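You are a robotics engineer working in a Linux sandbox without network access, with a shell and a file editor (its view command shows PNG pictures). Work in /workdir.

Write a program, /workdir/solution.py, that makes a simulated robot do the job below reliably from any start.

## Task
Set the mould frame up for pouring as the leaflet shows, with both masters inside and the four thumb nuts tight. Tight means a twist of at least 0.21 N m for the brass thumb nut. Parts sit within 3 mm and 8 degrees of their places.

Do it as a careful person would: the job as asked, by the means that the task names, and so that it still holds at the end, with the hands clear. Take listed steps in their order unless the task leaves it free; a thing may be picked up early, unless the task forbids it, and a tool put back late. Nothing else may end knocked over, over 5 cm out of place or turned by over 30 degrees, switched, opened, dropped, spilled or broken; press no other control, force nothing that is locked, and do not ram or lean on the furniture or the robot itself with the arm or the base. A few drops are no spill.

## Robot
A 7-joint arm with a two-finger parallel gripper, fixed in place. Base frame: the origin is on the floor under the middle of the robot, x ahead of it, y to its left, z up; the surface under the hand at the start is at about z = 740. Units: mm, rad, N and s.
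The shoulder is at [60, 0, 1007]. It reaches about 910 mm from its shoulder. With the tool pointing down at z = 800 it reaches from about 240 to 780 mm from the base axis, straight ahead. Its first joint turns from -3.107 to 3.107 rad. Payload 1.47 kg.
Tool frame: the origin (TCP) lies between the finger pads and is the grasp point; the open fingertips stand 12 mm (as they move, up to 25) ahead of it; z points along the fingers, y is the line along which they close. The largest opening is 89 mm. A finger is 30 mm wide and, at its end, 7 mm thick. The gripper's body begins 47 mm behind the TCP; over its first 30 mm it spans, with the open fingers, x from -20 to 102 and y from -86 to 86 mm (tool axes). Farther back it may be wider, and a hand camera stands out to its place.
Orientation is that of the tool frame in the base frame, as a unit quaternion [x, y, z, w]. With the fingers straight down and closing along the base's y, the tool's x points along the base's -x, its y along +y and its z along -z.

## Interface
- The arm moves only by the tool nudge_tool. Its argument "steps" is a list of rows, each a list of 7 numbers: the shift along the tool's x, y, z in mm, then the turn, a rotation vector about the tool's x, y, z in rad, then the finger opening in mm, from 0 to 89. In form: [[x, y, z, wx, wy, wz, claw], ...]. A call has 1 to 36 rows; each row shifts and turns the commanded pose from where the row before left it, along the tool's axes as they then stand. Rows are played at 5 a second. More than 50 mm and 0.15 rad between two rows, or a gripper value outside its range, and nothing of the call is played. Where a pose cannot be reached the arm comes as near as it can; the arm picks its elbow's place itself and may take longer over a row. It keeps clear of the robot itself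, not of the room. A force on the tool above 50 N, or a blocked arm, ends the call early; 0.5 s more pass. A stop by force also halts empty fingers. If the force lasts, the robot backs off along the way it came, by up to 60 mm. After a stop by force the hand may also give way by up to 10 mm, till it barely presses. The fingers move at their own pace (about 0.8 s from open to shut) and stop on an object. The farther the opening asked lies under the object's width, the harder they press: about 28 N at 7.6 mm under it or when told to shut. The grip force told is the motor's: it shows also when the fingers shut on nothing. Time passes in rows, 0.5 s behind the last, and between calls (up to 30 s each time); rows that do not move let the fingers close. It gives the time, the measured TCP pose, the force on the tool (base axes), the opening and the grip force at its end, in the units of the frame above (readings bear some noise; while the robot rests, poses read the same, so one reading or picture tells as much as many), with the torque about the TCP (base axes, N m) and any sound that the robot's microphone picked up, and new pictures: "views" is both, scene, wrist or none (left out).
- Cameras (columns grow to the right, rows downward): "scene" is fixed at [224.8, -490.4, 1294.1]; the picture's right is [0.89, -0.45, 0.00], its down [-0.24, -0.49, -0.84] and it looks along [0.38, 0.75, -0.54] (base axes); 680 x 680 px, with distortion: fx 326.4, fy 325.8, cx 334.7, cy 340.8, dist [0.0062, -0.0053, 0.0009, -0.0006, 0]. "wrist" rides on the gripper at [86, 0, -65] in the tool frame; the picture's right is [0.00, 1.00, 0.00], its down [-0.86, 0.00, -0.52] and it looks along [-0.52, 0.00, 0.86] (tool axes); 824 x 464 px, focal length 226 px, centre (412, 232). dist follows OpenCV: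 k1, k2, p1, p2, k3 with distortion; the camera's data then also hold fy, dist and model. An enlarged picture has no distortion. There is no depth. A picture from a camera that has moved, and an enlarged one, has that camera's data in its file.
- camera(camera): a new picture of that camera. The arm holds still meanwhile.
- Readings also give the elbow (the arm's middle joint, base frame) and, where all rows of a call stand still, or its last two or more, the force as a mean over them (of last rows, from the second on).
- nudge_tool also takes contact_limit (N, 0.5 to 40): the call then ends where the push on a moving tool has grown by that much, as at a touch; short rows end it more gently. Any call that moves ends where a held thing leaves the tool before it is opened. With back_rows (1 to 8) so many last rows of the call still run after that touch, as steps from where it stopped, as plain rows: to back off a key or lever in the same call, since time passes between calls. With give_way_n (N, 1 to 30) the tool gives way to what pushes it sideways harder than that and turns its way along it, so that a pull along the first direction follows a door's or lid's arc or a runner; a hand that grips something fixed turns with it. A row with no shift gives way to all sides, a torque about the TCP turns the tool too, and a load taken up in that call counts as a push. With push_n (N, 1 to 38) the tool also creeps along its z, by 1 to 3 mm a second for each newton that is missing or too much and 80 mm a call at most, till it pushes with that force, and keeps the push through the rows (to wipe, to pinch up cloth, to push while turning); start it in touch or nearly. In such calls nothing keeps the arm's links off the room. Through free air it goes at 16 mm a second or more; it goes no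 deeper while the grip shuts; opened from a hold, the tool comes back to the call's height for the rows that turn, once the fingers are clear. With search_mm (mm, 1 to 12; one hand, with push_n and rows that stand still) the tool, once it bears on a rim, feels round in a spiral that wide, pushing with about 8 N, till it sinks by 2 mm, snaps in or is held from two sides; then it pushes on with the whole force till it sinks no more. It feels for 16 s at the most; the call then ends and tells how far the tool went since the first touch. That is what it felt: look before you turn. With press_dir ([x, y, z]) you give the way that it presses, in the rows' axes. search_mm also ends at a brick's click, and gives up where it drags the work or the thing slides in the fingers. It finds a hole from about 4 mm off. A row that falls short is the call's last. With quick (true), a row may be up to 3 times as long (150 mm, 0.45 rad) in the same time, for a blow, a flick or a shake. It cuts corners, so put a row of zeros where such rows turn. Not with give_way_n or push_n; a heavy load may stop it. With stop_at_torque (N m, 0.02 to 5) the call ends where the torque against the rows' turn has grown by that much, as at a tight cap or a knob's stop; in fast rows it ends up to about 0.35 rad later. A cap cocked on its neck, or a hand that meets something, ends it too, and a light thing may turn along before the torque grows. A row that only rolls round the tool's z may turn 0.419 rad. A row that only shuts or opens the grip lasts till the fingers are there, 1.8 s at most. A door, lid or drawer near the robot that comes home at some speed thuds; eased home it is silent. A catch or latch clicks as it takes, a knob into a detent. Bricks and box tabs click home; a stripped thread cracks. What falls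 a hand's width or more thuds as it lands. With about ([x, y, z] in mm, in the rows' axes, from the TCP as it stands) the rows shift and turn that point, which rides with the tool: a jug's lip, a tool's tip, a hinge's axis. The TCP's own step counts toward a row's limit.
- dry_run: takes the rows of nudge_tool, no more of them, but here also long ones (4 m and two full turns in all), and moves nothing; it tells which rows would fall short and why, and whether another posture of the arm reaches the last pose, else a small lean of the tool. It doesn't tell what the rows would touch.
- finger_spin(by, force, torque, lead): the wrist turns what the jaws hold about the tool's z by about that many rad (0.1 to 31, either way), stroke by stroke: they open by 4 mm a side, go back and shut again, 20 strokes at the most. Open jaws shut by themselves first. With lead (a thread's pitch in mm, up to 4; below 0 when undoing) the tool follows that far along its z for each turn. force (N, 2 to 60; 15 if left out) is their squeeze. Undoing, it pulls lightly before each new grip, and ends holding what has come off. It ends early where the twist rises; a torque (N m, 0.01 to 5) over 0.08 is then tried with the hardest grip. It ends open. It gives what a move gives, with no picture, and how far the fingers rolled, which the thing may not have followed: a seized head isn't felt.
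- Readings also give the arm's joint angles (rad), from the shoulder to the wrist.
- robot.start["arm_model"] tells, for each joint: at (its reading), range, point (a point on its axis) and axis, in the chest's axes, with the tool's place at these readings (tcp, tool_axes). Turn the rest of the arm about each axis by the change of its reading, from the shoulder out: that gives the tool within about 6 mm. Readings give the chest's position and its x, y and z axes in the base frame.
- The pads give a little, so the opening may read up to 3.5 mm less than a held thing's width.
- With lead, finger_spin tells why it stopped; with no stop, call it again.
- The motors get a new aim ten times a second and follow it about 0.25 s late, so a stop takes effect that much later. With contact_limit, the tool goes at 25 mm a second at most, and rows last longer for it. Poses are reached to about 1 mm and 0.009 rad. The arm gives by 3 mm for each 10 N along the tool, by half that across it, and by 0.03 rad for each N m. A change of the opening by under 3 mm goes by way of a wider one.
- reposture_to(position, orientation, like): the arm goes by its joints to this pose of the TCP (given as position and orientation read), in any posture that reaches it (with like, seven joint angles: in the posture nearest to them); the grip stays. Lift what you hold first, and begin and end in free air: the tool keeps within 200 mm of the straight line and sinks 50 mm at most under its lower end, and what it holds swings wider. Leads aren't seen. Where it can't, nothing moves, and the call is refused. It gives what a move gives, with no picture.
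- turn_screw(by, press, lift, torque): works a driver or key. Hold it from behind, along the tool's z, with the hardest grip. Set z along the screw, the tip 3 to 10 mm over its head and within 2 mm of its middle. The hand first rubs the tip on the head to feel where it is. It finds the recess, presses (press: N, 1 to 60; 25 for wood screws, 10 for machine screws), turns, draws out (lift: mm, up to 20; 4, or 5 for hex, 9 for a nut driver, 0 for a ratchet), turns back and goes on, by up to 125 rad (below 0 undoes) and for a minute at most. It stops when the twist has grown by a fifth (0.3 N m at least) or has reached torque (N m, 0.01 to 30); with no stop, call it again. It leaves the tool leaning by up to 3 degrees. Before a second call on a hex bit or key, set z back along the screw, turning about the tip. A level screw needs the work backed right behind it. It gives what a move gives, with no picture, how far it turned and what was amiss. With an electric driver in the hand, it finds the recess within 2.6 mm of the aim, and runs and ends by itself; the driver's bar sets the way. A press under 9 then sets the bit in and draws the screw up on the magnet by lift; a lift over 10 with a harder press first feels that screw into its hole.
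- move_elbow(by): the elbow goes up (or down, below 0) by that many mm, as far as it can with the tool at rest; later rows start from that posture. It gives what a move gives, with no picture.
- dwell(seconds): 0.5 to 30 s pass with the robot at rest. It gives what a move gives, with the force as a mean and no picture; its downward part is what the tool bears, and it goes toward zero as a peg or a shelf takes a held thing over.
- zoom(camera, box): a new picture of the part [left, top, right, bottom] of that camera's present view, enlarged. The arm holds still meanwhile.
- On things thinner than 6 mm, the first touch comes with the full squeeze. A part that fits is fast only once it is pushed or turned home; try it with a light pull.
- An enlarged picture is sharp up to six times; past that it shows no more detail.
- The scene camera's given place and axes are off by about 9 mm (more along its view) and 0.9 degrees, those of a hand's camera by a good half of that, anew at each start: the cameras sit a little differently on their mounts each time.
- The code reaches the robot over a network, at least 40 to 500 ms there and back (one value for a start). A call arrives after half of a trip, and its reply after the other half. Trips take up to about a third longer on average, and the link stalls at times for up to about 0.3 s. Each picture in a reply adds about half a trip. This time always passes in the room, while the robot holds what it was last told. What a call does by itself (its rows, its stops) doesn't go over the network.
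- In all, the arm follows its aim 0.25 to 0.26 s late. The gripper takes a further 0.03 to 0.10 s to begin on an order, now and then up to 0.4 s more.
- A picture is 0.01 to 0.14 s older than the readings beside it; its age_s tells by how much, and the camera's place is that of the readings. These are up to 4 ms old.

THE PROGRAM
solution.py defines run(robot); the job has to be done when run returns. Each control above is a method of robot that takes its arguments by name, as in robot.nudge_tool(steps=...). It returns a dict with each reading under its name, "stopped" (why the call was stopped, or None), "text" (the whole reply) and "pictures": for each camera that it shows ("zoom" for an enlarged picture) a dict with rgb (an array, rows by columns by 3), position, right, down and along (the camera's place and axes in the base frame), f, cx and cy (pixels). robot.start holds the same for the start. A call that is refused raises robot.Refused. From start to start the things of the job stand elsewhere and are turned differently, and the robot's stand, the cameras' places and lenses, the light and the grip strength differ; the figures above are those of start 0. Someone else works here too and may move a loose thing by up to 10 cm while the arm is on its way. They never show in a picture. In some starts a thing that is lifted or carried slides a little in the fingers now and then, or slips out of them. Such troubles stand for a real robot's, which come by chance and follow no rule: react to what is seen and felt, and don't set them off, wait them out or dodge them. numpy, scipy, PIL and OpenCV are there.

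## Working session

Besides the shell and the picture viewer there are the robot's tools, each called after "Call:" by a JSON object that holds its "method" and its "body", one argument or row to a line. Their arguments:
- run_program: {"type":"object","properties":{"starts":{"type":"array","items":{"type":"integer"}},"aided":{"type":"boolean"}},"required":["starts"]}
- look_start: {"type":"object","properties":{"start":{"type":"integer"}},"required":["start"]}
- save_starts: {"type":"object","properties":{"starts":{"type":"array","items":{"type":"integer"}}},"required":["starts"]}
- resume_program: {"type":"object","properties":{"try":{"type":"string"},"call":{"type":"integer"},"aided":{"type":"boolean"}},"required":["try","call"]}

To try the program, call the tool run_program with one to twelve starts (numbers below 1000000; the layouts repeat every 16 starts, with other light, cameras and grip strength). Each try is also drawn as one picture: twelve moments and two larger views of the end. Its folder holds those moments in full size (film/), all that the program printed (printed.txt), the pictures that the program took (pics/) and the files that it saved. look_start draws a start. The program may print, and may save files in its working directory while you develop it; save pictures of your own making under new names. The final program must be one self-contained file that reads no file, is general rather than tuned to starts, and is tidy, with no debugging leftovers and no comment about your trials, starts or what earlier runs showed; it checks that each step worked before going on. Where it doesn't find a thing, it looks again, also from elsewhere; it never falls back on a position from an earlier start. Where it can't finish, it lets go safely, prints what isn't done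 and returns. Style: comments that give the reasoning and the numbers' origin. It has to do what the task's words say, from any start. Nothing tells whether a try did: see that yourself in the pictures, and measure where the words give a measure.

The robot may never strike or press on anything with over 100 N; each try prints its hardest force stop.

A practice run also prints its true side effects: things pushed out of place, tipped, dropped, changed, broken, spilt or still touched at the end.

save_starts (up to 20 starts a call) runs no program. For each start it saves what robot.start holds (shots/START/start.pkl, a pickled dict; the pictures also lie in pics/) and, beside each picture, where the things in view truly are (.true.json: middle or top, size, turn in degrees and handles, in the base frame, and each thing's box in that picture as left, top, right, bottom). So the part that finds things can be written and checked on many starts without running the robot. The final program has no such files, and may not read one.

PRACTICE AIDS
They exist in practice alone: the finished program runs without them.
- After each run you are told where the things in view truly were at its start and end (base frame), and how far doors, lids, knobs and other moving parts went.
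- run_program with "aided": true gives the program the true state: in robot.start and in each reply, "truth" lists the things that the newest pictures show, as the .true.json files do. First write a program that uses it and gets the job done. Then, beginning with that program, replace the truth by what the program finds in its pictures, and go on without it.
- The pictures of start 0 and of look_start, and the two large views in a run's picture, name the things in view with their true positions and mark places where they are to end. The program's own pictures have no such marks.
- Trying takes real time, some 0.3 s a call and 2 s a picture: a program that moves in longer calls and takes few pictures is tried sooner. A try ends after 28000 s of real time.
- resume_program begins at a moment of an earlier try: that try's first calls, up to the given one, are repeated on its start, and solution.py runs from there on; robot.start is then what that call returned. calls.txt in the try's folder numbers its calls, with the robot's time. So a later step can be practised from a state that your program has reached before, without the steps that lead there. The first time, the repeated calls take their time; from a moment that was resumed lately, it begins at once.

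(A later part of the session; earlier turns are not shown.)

```bash
cd /workdir && cat dev/src/d_view.py dev/src/e_fit.py
```

```text
# ---------------------------------------------------------------------------------------------------------------------
# The wrist camera
# ---------------------------------------------------------------------------------------------------------------------

# The camera in the tool frame as the robot's data give it. Its true seat is found anew at each start.
NOMINAL_MOUNT = Pose([86.26, 0, -64.6], turn(-Y * np.arctan2(0.5169, 0.856)) @ turn(Z * np.pi / 2))


class View:
    """One wrist picture, with the tool's pose and the fingers' opening at that moment."""

    def __init__(self, eye, picture, tool, opening):
        self.eye, self.tool, self.opening = eye, tool, opening
        self.rgb = picture["rgb"]
        self.f = picture["f"]
        self.centre = np.array([picture["cx"], picture["cy"]]) - 0.5  # cx and cy count from the first pixel's corner
        self.size = np.array(self.rgb.shape[1::-1])
        axes = np.column_stack([picture["right"], picture["down"], picture["along"]])
        self.told = Pose(picture["position"], Rotation.from_matrix(axes).as_matrix()) @ NOMINAL_MOUNT.inv()
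        self.axes = turn(turn_vector(tool.R @ self.told.R.T) / 2) @ self.told.R

    @property
    def hand(self):
        """The tool's pose as the mean of the arm's reading and the camera's data, whose noises are independent."""
        return Pose((self.told.p - self.eye.offset + self.tool.p) / 2, self.axes)

    @property
    def camera(self):
        return self.hand @ self.eye.mount

    def project(self, points, camera=None):
        seen = (camera or self.camera).inv()(points)
        return seen[..., :2] / np.maximum(seen[..., 2:], 1.0) * self.f + self.centre

    def rays(self, pixels):
        flat = (np.asarray(pixels, float) - self.centre) / self.f
        return unit(np.concatenate([flat, np.ones_like(flat[..., :1])], -1) @ self.camera.R.T)

    def shows(self, points, border=3):
        """Which points are in the picture and not behind the gripper."""
        pixels = self.project(points)
        shown = ((pixels > border) & (pixels < self.size - 1 - border)).all(-1)
        in_tool = self.hand.inv()(points[shown])
        shown[shown] = ~gripper_solid(round(self.opening)).hides(self.eye.mount.p, in_tool, 0.6)
        return shown

    @property
    def open_part(self):
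        """A mask of the pixels that the gripper leaves free."""
        mask = np.ones(self.rgb.shape[:2], np.uint8)
        for piece in gripper_solid(round(self.opening)).pieces:
            cv2.fillConvexPoly(mask, cv2.convexHull(self.project(piece, self.eye.mount).astype(np.int32)), 0)
        return cv2.erode(mask, np.ones((5, 5)))

    def colours(self, pixels, blur=0.7):
        """The picture's colours at these pixels (an array of rows by columns by 2), freed of the colour cast."""
        image = cv2.GaussianBlur(self.rgb.astype(np.float32), (0, 0), blur)
        pixels = pixels.astype(np.float32)
        sampled = cv2.remap(image, pixels[..., 0], pixels[..., 1], cv2.INTER_LINEAR, borderMode=cv2.BORDER_REPLICATE)
        return sampled * self.eye.gains.astype(np.float32)


class Eye:
    """Takes wrist pictures and holds what is learnt about the camera."""

    def __init__(self, arm):
        self.arm = arm
        self.mount = NOMINAL_MOUNT
        self.gains = np.ones(3)
        self.offset = np.zeros(3)  # the camera's data and the arm's readings differ by a constant of about 1 mm
        self.offsets = []
        self.wide = self.view(arm.robot.start["pictures"]["wrist"])

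    def view(self, picture):
        view = View(self, picture, self.arm.tool, self.arm.width)
        self.offsets.append(view.told.p - view.tool.p)
        self.offset = np.median(self.offsets, axis=0)
        return view

    def look(self, at=None):
        """A wide picture, or the largest enlargement that holds all the points given."""
        self.arm.rest()
        if at is None:
            return self.view(self.arm.robot.camera(camera="wrist")["pictures"]["wrist"])
        size = self.wide.size
        pixels = np.clip(self.wide.project(at, self.arm.tool @ self.mount), 0, size)
        low, high = pixels.min(0), pixels.max(0)
        span = size * np.clip(((high - low) / size).max(), 1 / 6, 0.95)  # past six times there is no more detail
        corner = np.clip((low + high - span) / 2, 0, size - span)
        reply = self.arm.robot.zoom(camera="wrist", box=[float(v) for v in (*corner, *(corner + span))])
        return self.view(reply["pictures"]["zoom"])

    def aimed(self, target, yaw, tilt, distance, off_axis=0.0):
        """The tool's pose from which the target is this far away and off_axis (rad) above the picture's middle."""
        R = tool_axes(yaw, tilt)
        return Pose(target - R @ self.mount(distance * np.array([0, -np.sin(off_axis), np.cos(off_axis)])), R)


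# ---------------------------------------------------------------------------------------------------------------------
# Fitting a thing's outline to pictures
# ---------------------------------------------------------------------------------------------------------------------

def silhouette(solid, view, pose, count=140):
    """Points on the solid's outline in this view (in the solid's frame) and the outward normals in the picture."""
    flat = [view.project(pose(piece)) for piece in solid.pieces]
    loops = [cv2.convexHull(pixels.astype(np.float32), returnPoints=False)[:, 0] for pixels in flat]
    sides = [np.roll(pixels[loop], -1, 0) - pixels[loop] for pixels, loop in zip(flat, loops)]
    outward = [unit(side[:, ::-1] * (1, -1)) for side in sides]
    spacing = max(2.0, 2 * np.ptp(np.concatenate(flat), axis=0).sum() / count)
    points, normals = [], []
    for i, (piece, loop) in enumerate(zip(solid.pieces, loops)):
        run_up = np.r_[0, np.cumsum(norm(sides[i]))]
        place = np.interp(np.arange(spacing / 2, run_up[-1], spacing), run_up, np.arange(len(run_up)))
        k, share = place.astype(int), place[:, None] % 1
        found = piece[loop[k]] * (1 - share) + piece[np.roll(loop, -1)[k]] * share
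        beside = view.project(pose(found)) + 1.5 * outward[i][k]
        free = np.ones(len(k), bool)
        for j in range(len(loops)):
            if j != i:
                free &= ((beside[:, None] - flat[j][loops[j]]) * outward[j]).sum(2).max(1) > 0
        points.append(found[free])
        normals.append(outward[i][k][free])
    return np.concatenate(points), np.concatenate(normals)


def face_edges(rim, view, pose):
    """The edges of a top face: points, outward normals in the picture, and whether a side wall shows beyond each."""
    points, outward, depth = rim
    pixels = view.project(pose(points))
    normals = unit(view.project(pose(points + 0.1 * np.cross(Z, outward))) - pixels)[:, ::-1] * (1, -1)
    normals *= np.sign(((view.project(pose(points + 0.1 * outward)) - pixels) * normals).sum(1))[:, None]
    wall = ((view.project(pose(points - Z * depth)) - pixels) * normals).sum(1)
    clear = (wall < 0.5) | (wall > 3)  # a thinner strip of wall would blur two edges into one
    return points[clear], normals[clear], wall[clear] > 3


class Trace:
    """How much the picture looks like the thing's edge, along lines across each point of its expected outline."""

    def __init__(self, kind, view, pose, reach, hiders=()):
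        # At a grazing angle a top face mirrors the room and loses its colour.
        grazing = kind.likeness and unit(view.camera.p - pose.p) @ pose.R[:, 2] < 0.55
        if kind.rim is not None and not grazing:
            points, normals, walled = face_edges(kind.rim, view, pose)
        else:
            points, normals = silhouette(kind.solid, view, pose, kind.samples)
            walled = np.zeros(len(points), bool)
        self.view, self.expected = view, len(points)
        camera = view.camera
        shown = view.shows(pose(points))
        for solid, place in hiders:
            back = place.inv()
            shown[shown] = ~solid.hides(back(camera.p), (back @ pose)(points[shown]), 0.3)
        self.points, self.normals, walled = points[shown], normals[shown], walled[shown]
        self.pixels = view.project(pose(self.points))
        self.scale = view.f / max(camera.inv()(pose(kind.solid.middle))[2], 40.0)  # pixels for each mm
        self.half = int(2 * np.clip(reach * self.scale, 4, 200))  # the lines are sampled at half pixels
        self.strength = np.zeros((0, 2 * self.half + 1))
        if len(self.points):
            steps = np.arange(-self.half - 6, self.half + 7) / 2
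            colours = view.colours(self.pixels[:, None] + self.normals[:, None] * steps[:, None])
            inner, outer = colours[:, 4:-8], colours[:, 8:-4]
            change = np.where(walled[:, None], (inner - outer).mean(2), norm(inner - outer) / 1.5)
            change = np.maximum(change, 0) / ((inner + outer).mean(2) / 2 + 20)
            self.change, self.strength = change, change / (change + 0.06)
            if kind.likeness:
                like = kind.likeness(colours)
                self.strength *= like[:, :-12] * np.where(walled[:, None], 1, 1 - kind.distinct * like[:, 12:])

    def offsets(self, pose, camera=None):
        return ((self.view.project(pose(self.points), camera) - self.pixels) * self.normals).sum(1)

    def snap(self, pose, window):
        """Picks, on each line, the best edge within window mm of where this pose puts it."""
        steps = np.arange(-self.half, self.half + 1) / 2
        self.edge, self.weight = np.zeros(len(self.points)), np.zeros(len(self.points))
        if len(self.points):
            away = (steps - self.offsets(pose)[:, None]) / max(window * self.scale, 2.0)
            c = self.change
            peaks = (c[:, 1:-1] >= c[:, :-2]) & (c[:, 1:-1] > c[:, 2:])
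            score = (self.strength * np.sqrt(c) * np.maximum(1 - away ** 2 / 2, 0))[:, 1:-1] * peaks
            row, k = np.arange(len(c)), score.argmax(1) + 1
            before, at, after = c[row, k - 1], c[row, k], c[row, k + 1]
            self.edge = steps[k] + 0.25 * (after - before) / np.maximum(2 * at - before - after, 1e-6)
            self.weight = np.clip((self.strength[row, k] - 0.25) / 0.3, 0, 1) * (score.max(1) > 0)

    def misses(self, pose, camera=None):
        """How far the picked edges are from the pose's outline, in units of what a good fit leaves."""
        return (self.offsets(pose, camera) - self.edge) / np.hypot(0.6, 0.12 * self.scale)


def search_lines(traces, slopes):
    """The change of pose, in units of its spread, that puts most of the outline on edges: a shrinking random search."""
    generator = np.random.default_rng(0)
    free = slopes[0].shape[1]
    tries = np.r_[np.zeros((1, free)), generator.uniform(-2.2, 2.2, (1499, free))]
    for size in (0.5, 0.25, 0.12, 0.06, 0.03):
        score = -0.004 * (tries ** 2).sum(1) * sum(len(slope) for slope in slopes)
        for trace, slope in zip(traces, slopes):
            if len(slope):
                width = 2 * int(np.median(norm(slope)) * size * 0.7) + 3
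                soft = cv2.blur(cv2.dilate(trace.strength.astype(np.float32), np.ones((1, width))), (width, 1))
                k = np.clip((tries @ slope.T * 2 + trace.half + 0.5).astype(int), 0, 2 * trace.half)
                score += soft[np.arange(len(slope)), k].sum(1)
        best = tries[np.argsort(-score)[:20]]
        tries = np.r_[best, np.repeat(best, 30, 0) + generator.normal(0, size / 2, (600, free))]
    return best[0]


class Fit:
    """A thing's pose from its outline in one or more views.

    spread is how far the guess may be off along and about the given axes (0: not at all), turning about pivot.
    quality is the share of the visible outline that lies on edges, seen the share of the outline that is visible.
    """

    def __init__(self, kind, views, guess, spread, axes=np.eye(3), pivot=None, hiders=(), shifts=None):
        spread = np.array(spread, float)
        basis = np.diag(spread)[spread > 0]
        pivot = guess(kind.solid.middle) if pivot is None else pivot

        def posed(change):
            move = change @ basis
            return guess.turned(axes @ move[3:], pivot).shifted((axes if shifts is None else shifts) @ move[:3])

        change, steps = np.zeros(len(basis)), 0.01 * np.eye(len(basis))
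        reach = 2.5 * (spread[:3].max() + spread[3:].max() * norm(guess(kind.solid.corners) - pivot).max())
        traces = [Trace(kind, view, guess, reach, hiders) for view in views]
        if len(basis):
            change = search_lines(traces, [np.array([t.offsets(posed(s)) * 100 for s in steps]).T for t in traces])
        for window in (0.5 + 0.05 * reach, 0.5, 0.35):
            traces = [Trace(kind, view, posed(change), 1.5 * window, hiders) for view in views]
            for trace in traces:
                trace.snap(posed(change), window)
            weight = np.concatenate([trace.weight for trace in traces])
            misses = np.array([np.concatenate([trace.misses(posed(change + s)) for trace in traces])
                               for s in [0, *steps]])
            slope, step = (misses[1:] - misses[0]).T * 100, np.zeros(len(basis))
            for _ in range(8):
                # Neighbouring points share their errors, so that five of them count as one.
                trust = 0.2 * weight / (1 + (misses[0] + slope @ step) ** 2)
                step = -np.linalg.solve(slope.T * trust @ slope + np.eye(len(basis)), slope.T * trust @ misses[0] + change)
            change = change + step
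        self.kind, self.pose, self.traces, self.camera = kind, posed(change), traces, views[0].camera
        self.seen = len(weight) / max(sum(trace.expected for trace in traces), 1)
        self.quality = float(((abs(misses[0] + slope @ step) < 2) & (weight > 0.3)).sum() / max(len(weight), 12))


def top_view(view, centre, half, step=1.0):
    """The picture laid on the level plane through centre, as rows of y and columns of x, and where it shows it."""
    ticks = np.arange(-half, half + step / 2, step)
    points = centre + ticks[None, :, None] * X + ticks[:, None, None] * Y
    pixels = view.project(points)
    shown = cv2.remap(view.open_part, *pixels.astype(np.float32).transpose(2, 0, 1), cv2.INTER_NEAREST) > 0
    shrink = step * view.f / norm(view.camera.p - centre)
    return view.colours(pixels, max(0.5, 0.4 * shrink)), shown


def best_match(image, step, pattern, half, yaws):
    """Where and how turned the pattern (a function of points) best matches a top view: score, shift and yaw."""
    ticks = np.arange(-int(half / step), int(half / step) + 1) * step
    points = ticks[None, :, None] * X + ticks[:, None, None] * Y
    found = []
    for yaw in yaws:
        scores = cv2.matchTemplate(image.astype(np.float32), pattern(points @ turn(Z * yaw)).astype(np.float32),
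                                   cv2.TM_CCOEFF_NORMED)
        row, column = np.unravel_index(scores.argmax(), scores.shape)
        middle = (len(scores) - 1) / 2
        found.append((scores.max(), np.array([column - middle, row - middle, 0]) * step, yaw))
    return max(found, key=lambda match: match[0])
```

```bash
cd /workdir && cat dev/src/f_find.py
```

```text
# ---------------------------------------------------------------------------------------------------------------------
# Finding the base, and calibrating the camera on it
# ---------------------------------------------------------------------------------------------------------------------

def on_floor(points):
    x, y = abs(points[..., 0]), abs(points[..., 1])
    inside = (x < 53.4) & (y < 46.9) | (x < 61.9) & (y < 38.4)
    for hole_x, hole_y, radius in FLOOR_HOLES:
        inside &= norm(points[..., :2] - (hole_x, hole_y)) > radius
    return inside


def spot_base(view, near, within, depth_error=0.0):
    """Finds the base by its olive floor, which is greener than the bare metal and the mat round it."""
    image, shown = top_view(view, near + Z * FLOOR_TOP, within + 80, 2.5)
    red, blue = chroma(image)
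    green = -red - blue
    green -= np.median(green[shown]) if shown.any() else 0
    # The top plate and the walls are far greener than the floor, and would drown it.
    green = np.where(shown & (green < 0.3) & (red > -0.2), np.maximum(green, -0.05), 0)
    green += np.random.default_rng(0).normal(0, 0.02, green.shape)  # so that blank patches match nothing
    _, shift, yaw = best_match(green, 2.5, on_floor, 75, np.arange(0, 180, 5) * DEG)
    tilt = depth_error / 1000
    fits = [Fit(FLOOR, [view], upright(near + shift, yaw + flip), (2, 2, depth_error, tilt, tilt, 0.03),
                shifts=np.column_stack([X, Y, unit(view.camera.p - near - shift)])) for flip in (0, np.pi)]
    return max(fits, key=lambda fit: fit.quality)


def calibrate(eye, fits):
    """The camera's mount and the base's pose that agree best with the floor's edges in all these views.

    Each view's pose may be off by its own noise, about 0.1 mm and 0.6 mrad. The mount is told to be off by a few mm
    and half a degree, more along the view; the table is told to be at about z = 740.
    """
    base, traces = fits[-1].pose, [fit.traces[0] for fit in fits]
    spread = np.r_[5, 5, 15, 0.01, 0.01, 0.01, 50, 50, 2, 0.5, np.tile([0.1] * 3 + [0.0006] * 3, len(traces))]

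    def unpack(values):
        v = values * spread
        mount = NOMINAL_MOUNT @ Pose(v[:3], turn(v[3:6]))
        place = upright(np.r_[base.p[:2], TABLE] + v[6:9], base.yaw + v[9])
        return mount, place, [Pose(e[:3], turn(e[3:])) for e in v[10:].reshape(-1, 6)]

    def misses(values, i):
        mount, place, noise = unpack(values)
        return traces[i].misses(place, traces[i].view.hand @ noise[i] @ mount)

    trusts = [0.5 * t.weight / (1 + t.misses(fit.pose, fit.camera) ** 2) for t, fit in zip(traces, fits)]
    values, steps = np.zeros(len(spread)), 1e-3 * np.eye(len(spread))
    for _ in range(4):
        matrix, vector = np.eye(len(values)), values.copy()
        for i, trust in enumerate(trusts):
            own = np.r_[0:10, 10 + 6 * i:16 + 6 * i]
            miss = misses(values, i)
            slope = np.array([misses(values + steps[k], i) - miss for k in own]) * 1e3
            matrix[np.ix_(own, own)] += slope * trust @ slope.T
            vector[own] += slope * trust @ miss
        values -= np.linalg.solve(matrix, vector)
    eye.mount, place, _ = unpack(values)
    return place, np.sqrt(np.mean(values[10:] ** 2))


def crossings(view_a, pixels_a, view_b, pixels_b):
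    """Where the rays through matched pixels of two views meet, for the pairs that do meet at a good angle."""
    a, b, between = view_a.rays(pixels_a), view_b.rays(pixels_b), view_b.camera.p - view_a.camera.p
    across = np.cross(a, b)
    sine = np.maximum(norm(across), 1e-6)
    depth = (np.cross(between, b) * across).sum(1) / sine ** 2
    return (view_a.camera.p + a * depth[:, None])[(abs(across @ between) < 1.5 * sine) & (sine > 0.15) & (depth > 0)]


def spot_leaflet(views):
    """The leaflet's stand (origin mid-foot, x toward its back), from the sloping plane that its print lies in."""
    sift = cv2.SIFT_create(contrastThreshold=0.02)
    marks = [(view, *sift.detectAndCompute(cv2.cvtColor(view.rgb, cv2.COLOR_RGB2GRAY), view.open_part))
             for view in views]
    points = [np.zeros((0, 3))]
    for (a, spots_a, looks_a), (b, spots_b, looks_b) in itertools.combinations(marks, 2):
        if min(len(spots_a), len(spots_b)) > 2:
            pairs = [best for best, second in cv2.BFMatcher().knnMatch(looks_a, looks_b, k=2)
                     if best.distance < 0.75 * second.distance]
            if pairs:
                points.append(crossings(a, [spots_a[m.queryIdx].pt for m in pairs],
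                                        b, [spots_b[m.trainIdx].pt for m in pairs]))
    points = np.concatenate(points)
    points = points[(points[:, 2] > TABLE + 30) & (points[:, 2] < TABLE + 280)]
    if len(points) < 40:
        return None
    # For the right heading all printed points lead down the slope to one foot line.
    yaws = np.arange(-180, 180, 0.5) * DEG
    feet = np.array([level(yaw) for yaw in yaws]) @ points.T - (points[:, 2] - TABLE) / np.tan(LEAFLET_SLOPE)
    counts = np.array([np.histogram(row, 500, (0, 1500))[0] for row in feet])
    row, column = np.unravel_index((counts[:, 1:] + counts[:, :-1]).argmax(), (len(yaws), 499))
    printed = abs(feet[row] - 3 * (column + 1)) < 4
    if printed.sum() < 40:
        return None
    side = np.percentile(points[printed] @ level(yaws[row] + np.pi / 2), (1, 99)).mean()
    guess = upright(Z * TABLE, yaws[row]) @ Pose((np.median(feet[row, printed]), side, 0))
    board = Pose(R=turn(-Y * LEAFLET_SLOPE))
    fit = Fit(LEAFLET_BOARD, views, guess @ board, (1, 30, 0, 0, 0, 0.005), guess.R)
    return fit.pose @ board.inv()


def paper_colour(views, leaflet):
    """The colour of the leaflet's white paper, which takes up most of its area."""
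    board = leaflet @ Pose(R=turn(-Y * LEAFLET_SLOPE))
    points = board([(x, y, 0) for x in range(20, 200, 9) for y in range(-190, 190, 9)])
    colours = [view.colours(view.project(points[None]))[0, view.shows(points)] for view in views]
    return np.percentile(np.concatenate(colours), 60, axis=0)


def cover(view, things, above=0):
    """For each pixel, how high the highest of these things is that shows in it, or 0.

    Of the leaflet only the part above the given height counts.
    """
    heights, back = np.zeros(view.rgb.shape[:2], np.float32), view.camera.inv()
    pieces = [thing.pose(piece) for thing in things
              for piece in ([LEAFLET.skin[LEAFLET.skin[:, 2] >= above]] if thing.kind is LEAFLET
                            else thing.kind.solid.pieces)]
    for piece in sorted(pieces, key=lambda corners: corners[:, 2].max()):
        pixels = view.project(piece[back(piece)[:, 2] > 10])
        if len(pixels):
            cv2.fillConvexPoly(heights, cv2.convexHull(pixels.astype(np.int32)), piece[:, 2].max())
    return heights


def likely_spots(kind, heights, views, leaflet, known=(), above=0, step=3.0):
    """Spots over which, at these heights, the views agree on a patch of the thing's colour and size; best first.

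    Known things are left out, and so is the leaflet above some height, as it shows pictures of all the parts.
    """
    depths, sides = np.arange(-340, 200, step), np.arange(-560, 560, step)
    grid = leaflet.pose(depths[:, None, None] * X + sides[None, :, None] * Y)
    sums = np.zeros((len(heights), *grid.shape[:2], 2))
    for view in views:
        free = view.open_part * (cover(view, [leaflet, *known], above) == 0)
        layers = np.dstack([kind.mark_likeness(view.rgb * view.eye.gains) * free, free]).astype(np.float32)
        for total, height in zip(sums, heights):
            total += cv2.remap(layers, view.project(grid + Z * height).astype(np.float32), None, cv2.INTER_LINEAR)
    share = (sums[..., 0] / np.maximum(sums[..., 1], min(len(views), 1.5))).min(0)
    size = kind.solid.size[0] / 2 / step
    patch = cv2.GaussianBlur(share, (0, 0), 0.4 * size) - cv2.GaussianBlur(share, (0, 0), 1.8 * size)
    peaks = (patch > 0.12) & (patch == cv2.dilate(patch, np.ones((2 * int(size) + 1,) * 2)))
    return grid[peaks][np.argsort(-patch[peaks])]


def fit_standing(kind, views, spot, spread, hiders=()):
    """The best fit of the thing standing near this spot, turned any way. A shadow may have pulled the spot aside."""
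    yaws, twist = (np.arange(0, kind.period, 0.27), 0.08) if kind.period else ([0.0], 0)
    fits = [Fit(kind, views, upright(spot, yaw), (spread, spread, 0, 0, 0, twist), hiders=hiders) for yaw in yaws]
    best = max(fits, key=lambda fit: fit.quality)
    if 0.25 < best.quality < 0.7:
        fits += [Fit(kind, views, upright(best.pose.p, yaw), (2 * spread, 2 * spread, 0, 0, 0, twist), hiders=hiders)
                 for yaw in yaws]
    return max(fits, key=lambda fit: fit.quality)


def likely_poses(kind, views, spot, half, things, most=6):
    """Poses within half of the spot, any way up, in which the part shows its colour to all the views.

    A few hundred random poses each climb to their best fit in a grid that holds how well the views agree.
    """
    step = np.clip(kind.width / 12, 1.5, 2.5)
    corner = np.r_[spot[:2] - half, TABLE - step]
    counts = (np.array([2 * half, 2 * half, 150]) / step).astype(int)
    grid = corner + np.indices(counts).reshape(3, -1, counts[2]).transpose(1, 2, 0) * step
    agreed, twins = 0, [thing for thing in things if thing.kind.likeness is kind.likeness]
    for view in views:
        layers = np.dstack([kind.likeness(cv2.GaussianBlur(view.rgb, (0, 0), 1) * view.eye.gains),
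                            cover(view, things), view.open_part * (cover(view, twins) == 0)]).astype(np.float32)
        like, top, free = cv2.split(cv2.remap(layers, view.project(grid).astype(np.float32), None, cv2.INTER_NEAREST))
        agreed += np.where((free > 0) & (top < grid[..., 2] + 2), like, 0.35 + 0.25 * like) / len(views)
    agreed = np.pad(agreed.reshape(counts)[1:-1, 1:-1, 1:-1] ** 3, 1)
    generator = np.random.default_rng(0)
    skin = generator.permutation(kind.skin)[:150] - kind.solid.middle

    def score(middles, turns):
        cells = (middles[:, None] + skin @ turns.as_matrix().transpose(0, 2, 1) - corner) / step
        return agreed[tuple(np.clip((cells + 0.5).astype(int), 0, counts - 1).T)].mean(0)

    odds = agreed.ravel() ** 3
    middles = grid.reshape(-1, 3)[generator.choice(odds.size, 8000, p=odds / odds.sum())]
    turns = Rotation.from_quat(generator.normal(size=(8000, 4)))
    best = np.argsort(-score(middles, turns))[:200]
    for size in np.geomspace(0.3, 0.015, 30):
        parents, jitter = np.repeat(best, 12), generator.normal(0, size, (2, 2400, 3))
        jitter[:, ::12] = 0
        middles = middles[parents] + jitter[0] * norm(skin).mean() * 0.7
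        turns = Rotation.from_rotvec(jitter[1]) * turns[parents]
        scores = score(middles, turns)
        best = np.arange(0, 2400, 12) + scores.reshape(-1, 12).argmax(1)
    poses = []
    for i in best[np.argsort(-scores[best])]:
        pose = kind.centred(middles[i], turns[i].as_matrix())
        apart = [abs(kind.solid.distances((other.inv() @ pose)(skin + kind.solid.middle))).max() for other in poses]
        if len(poses) < most and scores[i] > 0.15 and min(apart, default=np.inf) > 0.2 * norm(skin).mean():
            poses.append(pose)
            DBG('     likely', pose(kind.solid.middle).round(), round(pose.lean / DEG), round(scores[i], 2))
    return poses


def gap_under(points, things):
    return min([points[:, 2].min() - TABLE] + [thing.distances(points).min() for thing in things])


def landed(kind, pose, things):
    """The pose let down onto what lies under it. A rod, which is under 3 mm deep anywhere, may pass through it."""
    skin = pose(kind.skin[::3])
    fall = next(fall for fall in itertools.count(-8) if gap_under(skin - Z * fall, things) < -3)
    return pose.shifted(Z * (3.5 - fall))


def fit_fallen(kind, views, spot, half, things, last=None):
    """The best fit of a part that has dropped near this spot, however it has come to rest; None if there is none.

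    last is the pose in which it was last known.
    """
    hiders = [(thing.kind.solid, thing.pose) for thing in things]
    twins = [thing for thing in things if thing.kind.likeness is kind.likeness]
    tilt = (3 if kind.period else 5) / norm(kind.solid.size)

    def refined(pose, size):
        return Fit(kind, views, pose, size * np.r_[1, 1, 1, tilt, tilt, tilt * bool(kind.period)], pose.R, hiders=hiders)

    def in_stances(pose):
        return [kind.centred(pose(kind.solid.middle), toppled(pose.R, stance)) for stance in kind.stances]

    def merit(fit):
        """A part has to rest on something, can't be sunk into anything, and can't be one that is known already."""
        skin = fit.pose(kind.skin)
        known = any(np.mean(twin.distances(skin) < 1.5) > 0.3 for twin in twins)
        return fit.quality * ramp(fit.seen, 0.1, 0.4) * ramp(abs(gap_under(skin, things)), 8, 3) * (not known)

    poses = likely_poses(kind, views, spot, half, things)
    seeds = poses[:2] + ([last] if last and norm((last.p - spot)[:2]) < half else [])
    if poses and not kind.period:  # the colour alone doesn't tell which way a stubby, round part points
        poses += [kind.centred(poses[0](kind.solid.middle), turn(Z * 2.4 * k) @ turn(X * np.arccos(up)))
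                  for k, up in enumerate(np.linspace(-1, 1, 32))]
    poses += [landed(kind, pose, things) for seed in seeds for pose in in_stances(seed)]
    if not poses:
        return None
    for size, keep in ((1.5, 6), (1, 3), (0.5, 1)):
        fits = sorted((refined(pose, size) for pose in poses), key=merit)[-keep:]
        poses = [fit.pose for fit in fits]
        DBG('     fits', *[(f.pose(kind.solid.middle).round(), round(f.pose.lean / DEG), round(merit(f), 2)) for f in fits[::-1][:3]])
    # One that is within a few degrees of a stance most likely has exactly that.
    fits += [Fit(kind, views, pose, (0.5, 0.5, 0.5, 0, 0, tilt / 2), hiders=hiders) for pose in in_stances(poses[0])
             if pose.R[2] @ poses[0].R[2] > np.cos(6 * DEG)]
    best = fits[-1] if merit(fits[-1]) > merit(fits[0]) - 0.03 else fits[0]
    DBG('   examined', kind.name, spot.round(), best.pose(kind.solid.middle).round(1), round(best.pose.lean / DEG), round(merit(best), 2), round(best.quality, 2), round(best.seen, 2))
    return best if merit(best) > kind.good + 0.15 else None  # among so many poses, a shadow reaches the usual quality


def nearest_views(views, point, leaflet, most=4):
    """The views that show this point from nearest by."""
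    back = leaflet.inv()
    showing = [view for view in views if view.shows(point[None], 10)[0]
               and not LEAFLET.solid.hides(back(view.camera.p), back(point[None]))[0]]
    return sorted(showing, key=lambda view: norm(view.camera.p - point))[:most]


def on_plate(points):
    x, y = abs(points[..., 0]), abs(points[..., 1])
    return (x < 78) & (y < 63) & ~((x > 12) & (x < 52) & (y < 37))


def spot_plate(views, near, hiders=()):
    """The top plate, lying near this spot on its cradle or on the table."""
    fits = []
    for height in (CRADLE.height, 0):
        image, shown = top_view(views[0], near + Z * (height + PLATE.height), 190, 2.5)
        _, shift, yaw = best_match(PLATE.likeness(image) * shown, 2.5, on_plate, 105, np.arange(0, 180, 4) * DEG)
        fits.append(Fit(PLATE, views, upright(near + Z * height + shift, yaw), (2, 2, 0, 0, 0, 0.03), hiders=hiders))
    return max(fits, key=lambda fit: fit.quality)


def on_rack(points):
    x, y = points[..., 0], points[..., 1]
    return (abs(x) < 44.5) & (abs(y) < 70.5) & (abs(y[..., None] - RACK_SLOTS).min(-1) > 3)


def spot_rack(view, near):
    """The rack and the walls that stand in it, from straight above, where the walls don't hide each other."""
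    image, shown = top_view(view, near + Z * RACK.height, 150, 1.5)
    score, shift, yaw = best_match(WOOD(image) * shown, 1.5, on_rack, 90, np.arange(0, 180, 2) * DEG)
    DBG('rack', round(score, 2), shift.round(), yaw / DEG)
    if score < 0.45:
        return []
    things = [Thing(RACK, upright(near + shift, yaw))]
    for slot in RACK_SLOTS:
        pose = things[0].pose @ Pose((0, slot, RACK_FLOOR))
        for kind in (LONG_WALL, SHORT_WALL):
            # Seen from above, the top corners of a wall stand out over the mat, clear of the rack.
            ends = pose([(side * (kind.radius - inset), 0, 57) for side in (-1, 1) for inset in (3, 5, 7)])
            if acrylic(view.colours(view.project(ends[None]))).mean() > 0.4:
                things.append(Thing(kind, pose))
                break
    return things
```

```bash
cd /workdir && cat dev/src/h_bench.py
```

```text
# ---------------------------------------------------------------------------------------------------------------------
# Getting to know the bench
# ---------------------------------------------------------------------------------------------------------------------

LOOSE_KINDS = (KEY, TOADSTOOL, POST, FUNNEL, NUT, BLOCK, ACORN)  # those with the most telling colours first
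STANDS = (RACK, CRADLE)


class Bench:
    """What stands where on the table, kept up to date by looking; and moving about above it."""

    def __init__(self, arm):
        self.arm, self.eye = arm, Eye(arm)
        self.base = self.leaflet = None
        self.loose = []  # parts not yet fitted, and their stands
        self.fitted = []  # parts in the mould
        self.stood = []  # where on the table things have been found standing
        self.load = None  # the part in the fingers, its pose being in the tool frame
        self.last = None  # the pose in which the part that was handled last was last known

    def things(self, but=None):
        return [thing for thing in (self.base, self.leaflet, *self.loose, *self.fitted) if thing is not but]

    def obstacles(self, but=None):
        return Obstacles(self.things(but), self.leaflet.pose)

    def hiders(self, view, near, but=None):
        """The solids, with their poses, that might stand between the camera and this point."""
        things = self.things(but)
        if self.load and self.load is not but:
            things.append(Thing(self.load.kind, view.hand @ self.load.pose))
        return [(thing.kind.solid, thing.pose) for thing in things
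                if norm((thing.middle - near)[:2]) < thing.kind.radius + 130]

    def go(self, way, **options):
        if self.arm.play(way, **options):
            raise Trouble("the arm was stopped on its way: " + self.arm.reply["stopped"])

    def rise(self):
        """Goes up to where the hand and what it holds are above everything."""
        stops = [self.arm.tool, *self.obstacles().way_out(Hand(self.arm.width, self.load), self.arm.tool)]
        legs = [(a, b) for a, b in zip(stops, stops[1:]) if norm(b.p - a.p) > 3]
        self.go([drawn_in(pose) for a, b in legs for pose in way_between(a, b, 25)])

    def travel(self, goal, opening=None):
        """Rises, and goes on to this pose, which has to be as high."""
        arm = self.arm
        self.rise()
        if arm.wound_up() or (arm.angles[5] < 0) != bent_back(goal):
            self.relax_arm(bent_back(goal))
        arm.lift_elbow()
        arm.claw = opening or arm.claw
        self.go(self.obstacles().route(Hand(max(arm.width, arm.claw), self.load), arm.tool, goal))
        if bent_back(goal):  # the forearm is about to come down among things
            arm.lift_elbow()

    def come_over(self, tool, opening):
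        """Travels to where the empty hand can go straight down to this pose."""
        *lower, top = self.obstacles().way_out(Hand(opening), tool)
        self.travel(top, opening)
        for stop in reversed(lower):
            self.go(way_between(self.arm.tool, stop, 5), contact_limit=4)

    def parked(self, back):
        """A pose above the height of the leaflet's top edge, so far out that the upper arm stands upright."""
        tool = self.arm.tool
        return rolled_and_swung(SHOULDER + level(bearing(tool.p)) * 470 + Z * 40, 0 if back else roll_and_swing(tool)[0],
                                -Y * 68 * DEG * back)

    def park(self):
        arm, goal = self.arm, self.parked(self.arm.angles[5] < 0)
        self.go(self.obstacles().route(Hand(arm.width, self.load), arm.tool, goal) if self.leaflet
                else way_between(arm.tool, goal))

    def relax_arm(self, back=False):
        """Takes up a plain posture, with the wrist bent forward or back.

        Rows can't take the wrist from one to the other without swinging it round. And each time the upper arm passes
        the vertical, joints 1 and 3 may wind toward their stops; where it stands upright, they can be wound back.
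        """
        arm = self.arm
        DBG('   relax', back, arm.angles)
        with contextlib.suppress(Trouble):  # an arm that is wound up may not get all the way
            self.park()
        with contextlib.suppress(Trouble):  # if it is refused, the arm can still try as it is
            for bent in dict.fromkeys((arm.angles[5] < 0, back)):
                goal, (shoulder, elbow, wrist) = self.parked(bent), (-0.35, 2.86, -0.55) if bent else (0, 1.84, 1.33)
                arm.reposture(goal, np.array([bearing(goal.p), shoulder, 0, elbow, 0, wrist, -roll_and_swing(goal)[0]]))
        DBG('   relaxed', arm.angles.round(1), arm.reply['stopped'])
        if self.load:
            self.check_hold()

    def find_base(self):
        """Looks out over the table from close to the robot till the base is seen; returns that view."""
        arm = self.arm
        arm.unwind(-2.5, 2.5)  # near its stops, the roll's sign can't be told from the tool's pose
        side, ahead = np.sign(roll_and_swing(arm.tool)[0]), bearing(arm.tool.p)
        for out, swing in ((320, 0), (400, 0), (340, 0.5), (340, -0.5), (340, 1.0), (340, -1.0)):
            way = level(ahead + swing)
            arm.move(Pose(SHOULDER + way * out + Z * 70, tool_axes(ahead + swing + side * 2.8)))
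            view = self.eye.look()
            fit = spot_base(view, np.r_[(SHOULDER + way * (out + 100))[:2], TABLE], 400, 12)
            if fit.quality > 0.55 and fit.seen > 0.6:
                self.base = Thing(BASE, upright(np.r_[fit.pose.p[:2], TABLE]))
                return view
        raise Trouble("the mould frame is nowhere to be seen")

    def study_base(self, first_view):
        """Calibrates the camera on the base from all sides, and finds the leaflet behind it.

        The hand stays right over the base meanwhile, where the job itself needs free room.
        """
        arm, eye = self.arm, self.eye
        side, fits, wides = np.sign(roll_and_swing(arm.tool)[0]), [], [first_view]
        self.relax_arm()  # it starts with its elbow out to one side
        for roll, tilt, distance, aside in ((2.7, 0, 300, 0), (2.7, 0, 200, 60), (1.57, -0.3, 210, 0), (1.0, 0.3, 190, -50),
                                            (0, 0.45, 220, 0), (-1.57, 0.5, 200, 0), (-1.2, 0, 200, -50),
                                            (-2.7, 0, 200, -60), (-2.7, -0.15, 290, 0)):
            floor = self.base.pose.p + Z * FLOOR_TOP
            goal = eye.aimed(floor, bearing(floor) + side * roll, tilt, distance, 0.08)
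            if arm.wound_up():
                self.relax_arm()
            with contextlib.suppress(Trouble):  # a view from a little short of the goal serves as well
                arm.move(Hand(arm.width).raised(goal.shifted(goal.R[:, 1] * aside * side), CRUISE + 10))
            arm.lift_elbow()
            if abs(roll) > 2:
                wides.append(eye.look())
            fit = spot_base(eye.look(floor + box(77, 77, 0)), self.base.pose.p, 25, 3 if fits else 12)
            if fit.quality < 0.65 or fits and norm((fit.pose.p - floor)[:2]) > 12:
                fit = spot_base(eye.look(), self.base.pose.p, 130, 12)
                if fit.quality > 0.55 and norm((fit.pose.p - floor)[:2]) > 12:  # someone has moved it
                    self.base.pose, fits = upright(np.r_[fit.pose.p[:2], TABLE]), []
                continue
            fits.append(fit)
            self.base.pose, scatter = calibrate(eye, fits)
        leaflet = spot_leaflet(wides) if len(fits) > 5 and scatter < 2 else None
        if leaflet:
            self.leaflet = Thing(LEAFLET, leaflet)
            eye.gains = eye.gains * 200 / paper_colour(wides, leaflet)
        return bool(leaflet)

    def look_from(self, depth, side, yaw, opening=None):
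        """A wide view from high over this spot of the table (in the leaflet's frame), as far as the arm reaches."""
        out = self.leaflet.pose((depth, side, 0)) - SHOULDER
        p = np.r_[SHOULDER[:2] + unit(out[:2]) * np.clip(norm(out[:2]), 280, 630), TABLE + 225]
        roll = np.clip(wrap(self.leaflet.pose.yaw + yaw - bearing(p)), -2.7, 2.7)
        goal, hand, obstacles = Pose(p, tool_axes(bearing(p) + roll)), Hand(WIDE_OPEN, self.load), self.obstacles()
        for _ in range(8):
            if obstacles.gaps(hand, goal).min() < 20:
                goal = goal.shifted(-20 * self.leaflet.pose.R[:, 0])
        self.travel(goal, opening)
        return self.eye.look()

    def look_down_on(self, point, height, half, aside=(0, 0, 0)):
        """An enlarged view of a square round the point, from this high and this far aside, or as near as may be."""
        hand, roll, out = Hand(self.arm.width, self.load), roll_and_swing(self.arm.tool)[0], bearing(point)
        choices = []
        for yaw, back in itertools.product(np.arange(-2.5, 2.6, 0.25), (0, 40, 80, 120, 180)):
            shift = aside - level(out) * back
            # A tilt of 0.25 puts what is right under the camera midway between the fingers and the picture's edge.
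            R = tool_axes(out + yaw, 0.25 - np.arctan2(shift @ level(out + yaw), height))
            choices.append((hand.raised(Pose(point + shift + Z * height - R @ self.eye.mount.p, R)),
                            0.05 * abs(yaw - roll) + back / 50))
        goal, _ = self.obstacles().best_of(choices, hand, 8)
        if goal is None:
            raise Trouble("the camera can't be brought over a spot")
        self.travel(goal)
        return self.eye.look(point + box(half, half, 0))

    def holds(self):
        """Whether the part that was taken is still between the fingers; the pads give by up to 3.5 mm."""
        return bool(self.load) and self.arm.width > self.load.width - 3.5

    def check_hold(self):
        if not self.holds():
            raise Trouble(f"the {self.load.kind.name} has left the fingers")

    def refit(self, thing, spread, view=None, but=None):
        view = view or self.eye.look(thing.surroundings)
        return Fit(thing.kind, [view], thing.pose, spread, hiders=self.hiders(view, thing.middle, but or thing))

    def check_base(self, view=None):
        """Follows the mould, which stands loose, by its floor or, once that is on, its top plate; returns the view."""
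        mark = next((thing for thing in self.fitted if thing.kind is PLATE), self.base)
        kind, spread = (FLOOR, (2, 2, 0, 0, 0, 0.02)) if mark is self.base else (PLATE, (2, 2, 2, 0.015, 0.015, 0.02))
        view = view or self.eye.look(Thing(kind, mark.pose).surroundings)
        fit = Fit(kind, [view], mark.pose, spread, hiders=self.hiders(view, mark.middle, mark))
        DBG('   base', (fit.pose.p - mark.pose.p).round(2), round(wrap(fit.pose.yaw - mark.pose.yaw) * 1e3), round(fit.quality, 2), round(fit.seen, 2))
        lost = fit.seen > 0.08 and fit.quality < 0.45
        if lost:
            wide = self.look_from(-140, self.leaflet.pose.inv()(mark.middle)[1], np.copysign(2.7, roll_and_swing(self.arm.tool)[0]))
            fit = spot_base(wide, mark.pose.p, 130) if mark is self.base else spot_plate([wide], mark.pose.p)
            DBG('   base lost', (fit.pose.p - mark.pose.p).round(2), round(fit.quality, 2), round(fit.seen, 2))
        if fit.seen > 0.2 and fit.quality > 0.35:
            twist, shift = wrap(fit.pose.yaw - mark.pose.yaw, np.pi), (fit.pose.p - mark.pose.p) * (1, 1, 0)
            pivot = mark.pose.p
            for thing in (self.base, *self.fitted):
                thing.pose = thing.pose.turned(Z * twist, pivot).shifted(shift)
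        if lost:
            raise Trouble("the mould frame is not where it was")
        return view

    def free_spots(self, radius):
        """Spots within easy reach that have most room round them, each with a cost.

        They lie among the places where things have stood, so they are sure to be on the table. The table's edge may be
        right beyond those places, and what topples or rolls there is lost.
        """
        stood = self.leaflet.pose.inv()(self.stood)
        low, high = stood.min(0), stood.max(0)
        grid = np.array([(depth, side, 0) for depth in np.arange(low[0] + 10, -20, 15)
                         for side in np.arange(low[1] + 10, high[1], 15)])
        inland = np.min([grid[:, 0] - low[0], grid[:, 1] - low[1] + 40, high[1] - grid[:, 1] + 40], axis=0)
        spots = self.leaflet.pose(grid)
        room = cKDTree(np.concatenate(self.obstacles().points)[:, :2]).query(spots[:, :2])[0] - radius
        reach = norm((spots - SHOULDER)[:, :2])
        costs = 60 / np.clip(room, 1, 70) + abs(reach - 480) / 400 + np.maximum(110 - inland, 0) / 50
        return [(spots[i], costs[i]) for i in np.argsort(costs)[:150] if room[i] > 12 and reach[i] < 660]

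    def stands_for(self, kind):
        """The places made for a part of this kind, each with the stand that it belongs to."""
        places = {CRADLE: [Z * CRADLE.height]} if kind is PLATE else {}
        if kind in WALLS:
            places = {RACK: [(0, slot, RACK_FLOOR) for slot in RACK_SLOTS]}
        return [(stand.pose @ Pose(place), stand) for stand in self.loose for place in places.get(stand.kind, ())]

    def rest_for_load(self, clear_of=None):
        """The pose in which to set down what is held, in the best stance that its grip allows, and its stand if any."""
        load, kind, obstacles = self.load, self.load.kind, self.obstacles()
        hand, spots = Hand(load.width + 6), self.free_spots(kind.radius)

        def lane_free(spot, tops):
            """Whether a hand that slants nearly as far as it can gets at the spot from one of these directions."""
            lanes = [(Pose(spot + 30 * Z + 20 * top, tool_axes(heading(-top), 60 * DEG)), 0) for top in tops]
            return obstacles.best_of(lanes, hand, 4)[0] is not None

        for rank, stance in enumerate(kind.stances):
            R, rests = toppled(tool_axes(0) @ load.pose.R, stance), []
            if not (kind in WALLS and rank == 1):  # on its end, a wall topples unless it is in the rack
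                for (spot, cost), yaw in itertools.product(spots, np.arange(16) * np.pi / 8):
                    pose = kind.resting(spot, turn(Z * (bearing(spot) + yaw)) @ R)
                    stuck = rank and not lane_free(spot, kind.stances[rank - 1][:2] @ pose.R.T)
                    rests.append((pose, None, cost + 5 * stuck))
            for (place, stand), yaw in itertools.product(self.stands_for(kind) * (rank < 2), (-np.pi / 2, np.pi / 2)):
                pose = kind.resting(place.p, turn(Z * (place.yaw + yaw - heading(R[:, 1]))) @ R)
                if gap_under(pose(kind.skin), self.things(stand)) > 3:
                    rests.append((pose, stand, -9))
            choices = {hand.raised(pose @ load.pose.inv(), TABLE + 1): (pose, stand, cost) for pose, stand, cost in rests
                       if not clear_of or norm((pose.p - clear_of.middle)[:2]) > kind.radius + 90}
            tool, _ = obstacles.best_of([(tool, rest[2]) for tool, rest in choices.items()], hand, 0.5)
            if tool:
                return choices[tool][:2]
        raise Trouble(f"there is no room to set the {kind.name} down")

    def lacking(self):
        """The kinds of which fewer are known than the job has."""
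        known = [thing.kind for thing in self.loose + self.fitted]
        return [kind for kind in (PLATE, *WALLS, *LOOSE_KINDS) if known.count(kind) < kind.count]

    def survey(self):
        """Finds all that is not in the mould yet; what is missed is looked for again from other sides."""
        untouched = not self.stood
        self.arm.grip(max(self.arm.claw, self.arm.width) + 4)
        self.rise()
        views = []
        for stations in ([(-100, 330, -2.7), (-140, 170, -2.9), (-140, 0, -2.7), (-140, -170, 2.9), (-100, -340, 2.7)],
                         [(30, -400, -1.6), (-230, -300, 0), (-220, 0, 0), (-230, 300, 0), (30, 380, 1.6)]):
            if roll_and_swing(self.arm.tool)[0] * stations[0][1] < 0:
                stations.reverse()
            views += [self.look_from(*station, WIDE_OPEN) for station in stations]
            self.take_stock(views, untouched)
            DBG('survey lacks', [k.name for k in self.lacking()], len(self.loose))
            if self.lacking() in ([], [BLOCK]):
                return
        for kind in self.lacking():
            if kind is not BLOCK:
                self.find_fallen(kind, views)

    def take_stock(self, views, untouched):
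        """Finds the things that stand on the table. Once the work has begun, one in a new place may have fallen over."""
        self.loose = [thing for thing in self.loose if thing.kind in STANDS or self.still_there(thing, views)]
        for kind in (PLATE, RACK, *LOOSE_KINDS):
            for spot in likely_spots(kind, kind.marks, views, self.leaflet)[:14] if self.wants(kind) else []:
                near = nearest_views(views, spot + Z * kind.height / 2, self.leaflet.pose)
                taken = any(thing.covers(spot) for thing in self.things()
                            if kind in LOOSE_KINDS or thing.kind not in STANDS)
                # A single view can't tell a post from the robot's own black stand, beyond the table's edge.
                if self.wants(kind) and len(near) > (kind is POST) and not taken:
                    with contextlib.suppress(Trouble):  # a false lead may lie where the camera can't go
                        found = self.find_rack(spot) if kind is RACK else self.find_standing(kind, spot, near, untouched)
                        renewed = [thing.kind for thing in found if thing.kind in STANDS]
                        self.loose = [thing for thing in self.loose if thing.kind not in renewed] + found
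                        self.stood += [thing.pose.p for thing in found if untouched]

    def wants(self, kind):
        if kind is RACK:  # it is found by its walls
            return any(wall in self.lacking() for wall in WALLS) and not any(t.kind in WALLS for t in self.loose)
        return kind in self.lacking()

    def still_there(self, thing, views):
        """Whether the thing shows its colour where it was last seen, to the nearest views."""
        shares = [thing.kind.likeness(view.colours(view.project(thing.pose(thing.kind.core)[None]))).mean()
                  for view in nearest_views(views, thing.middle, self.leaflet.pose, 3)]
        if shares and np.mean(shares) < 0.4: DBG('     there', thing.kind.name, np.round(shares, 2))
        return not shares or np.mean(shares) > 0.3

    def find_standing(self, kind, spot, near, untouched):
        hiders = self.hiders(near[0], spot)
        fit = spot_plate(near, spot, hiders) if kind is PLATE else fit_standing(kind, near, spot, 2.5, hiders)
        if fit.quality < kind.good:
            return []
        if not untouched and kind is not BLOCK:
            return self.examine(kind, fit.pose.p)
        on_cradle = kind is PLATE and fit.pose.p[2] > TABLE + 8
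        return [Thing(kind, fit.pose)] + [Thing(CRADLE, fit.pose.shifted(-Z * CRADLE.height))] * int(on_cradle)

    def find_rack(self, near):
        """The rack and its walls, from a look that is repeated till it is from right above them."""
        for _ in range(3):
            found = spot_rack(self.look_down_on(near + Z * 40, 220, 95), near)
            if not found or norm(found[0].pose.p - near) < 20:
                break
            near = found[0].pose.p
        return found

    def find_fallen(self, kind, views):
        """Looks for a dropped part wherever there is more of its colour than is accounted for, and where it was last."""
        known = [thing for thing in self.things() if thing.kind.likeness is kind.likeness]
        last_place = (self.last or self.base.pose).p
        spots = [likely_spots(kind, [ground + kind.girth / 2], views, self.leaflet, known, 40)[:4] + Z * ground
                 for ground in (0, FLOOR_TOP, PLATE_TOP - 25, PLATE_TOP)]
        leads = sorted(np.concatenate(spots), key=lambda spot: -self.promise(kind, spot, views, last_place))[:6]
        leads.insert(2, last_place)
        for i, spot in enumerate(leads):
            if kind in self.lacking() and all(norm((spot - other)[:2]) > 30 for other in leads[:i]):
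                with contextlib.suppress(Trouble):  # a false lead may lie where the camera can't go
                    self.loose += self.examine(kind, spot)

    def promise(self, kind, spot, views, last_place):
        """How well the nearest views agree on the part's colour just over this spot; a part seldom rolls far."""
        point = spot + Z * kind.girth / 2
        likes = [kind.mark_likeness(view.colours(view.project(point[None, None]), 1.5)).item()
                 for view in nearest_views(views, point, self.leaflet.pose, 5)]
        DBG('     lead', spot.round(), np.round(likes, 1), round(norm((spot - last_place)[:2])))
        return sum(likes) / (len(likes) + 1) - norm((spot - last_place)[:2]) / 800

    def examine(self, kind, near):
        """Looks from four sides at a place where a part may lie any way up; returns a list of the part, or of none."""
        spot, half = np.r_[near[:2], TABLE], norm(kind.solid.size) / 2 + 40
        things = [thing for thing in self.things() if norm((thing.middle - spot)[:2]) < thing.kind.radius + half + 70]
        ground = max([thing.top - 45 for thing in things if thing.kind is not LEAFLET and thing.covers(spot)] + [TABLE])
        point = np.r_[spot[:2], ground + 20]
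        views = [self.look_down_on(point, 130 + half / 2, half, aside * level(bearing(spot) + way))
                 for aside, way in ((0, 0), (100, 1.2), (100, np.pi), (100, -1.2))]
        EXAMINED(self, kind, views, spot, half, things)
        fit = fit_fallen(kind, views, spot, half, things, self.last)
        return [Thing(kind, fit.pose, stray=True)] if fit else []
```

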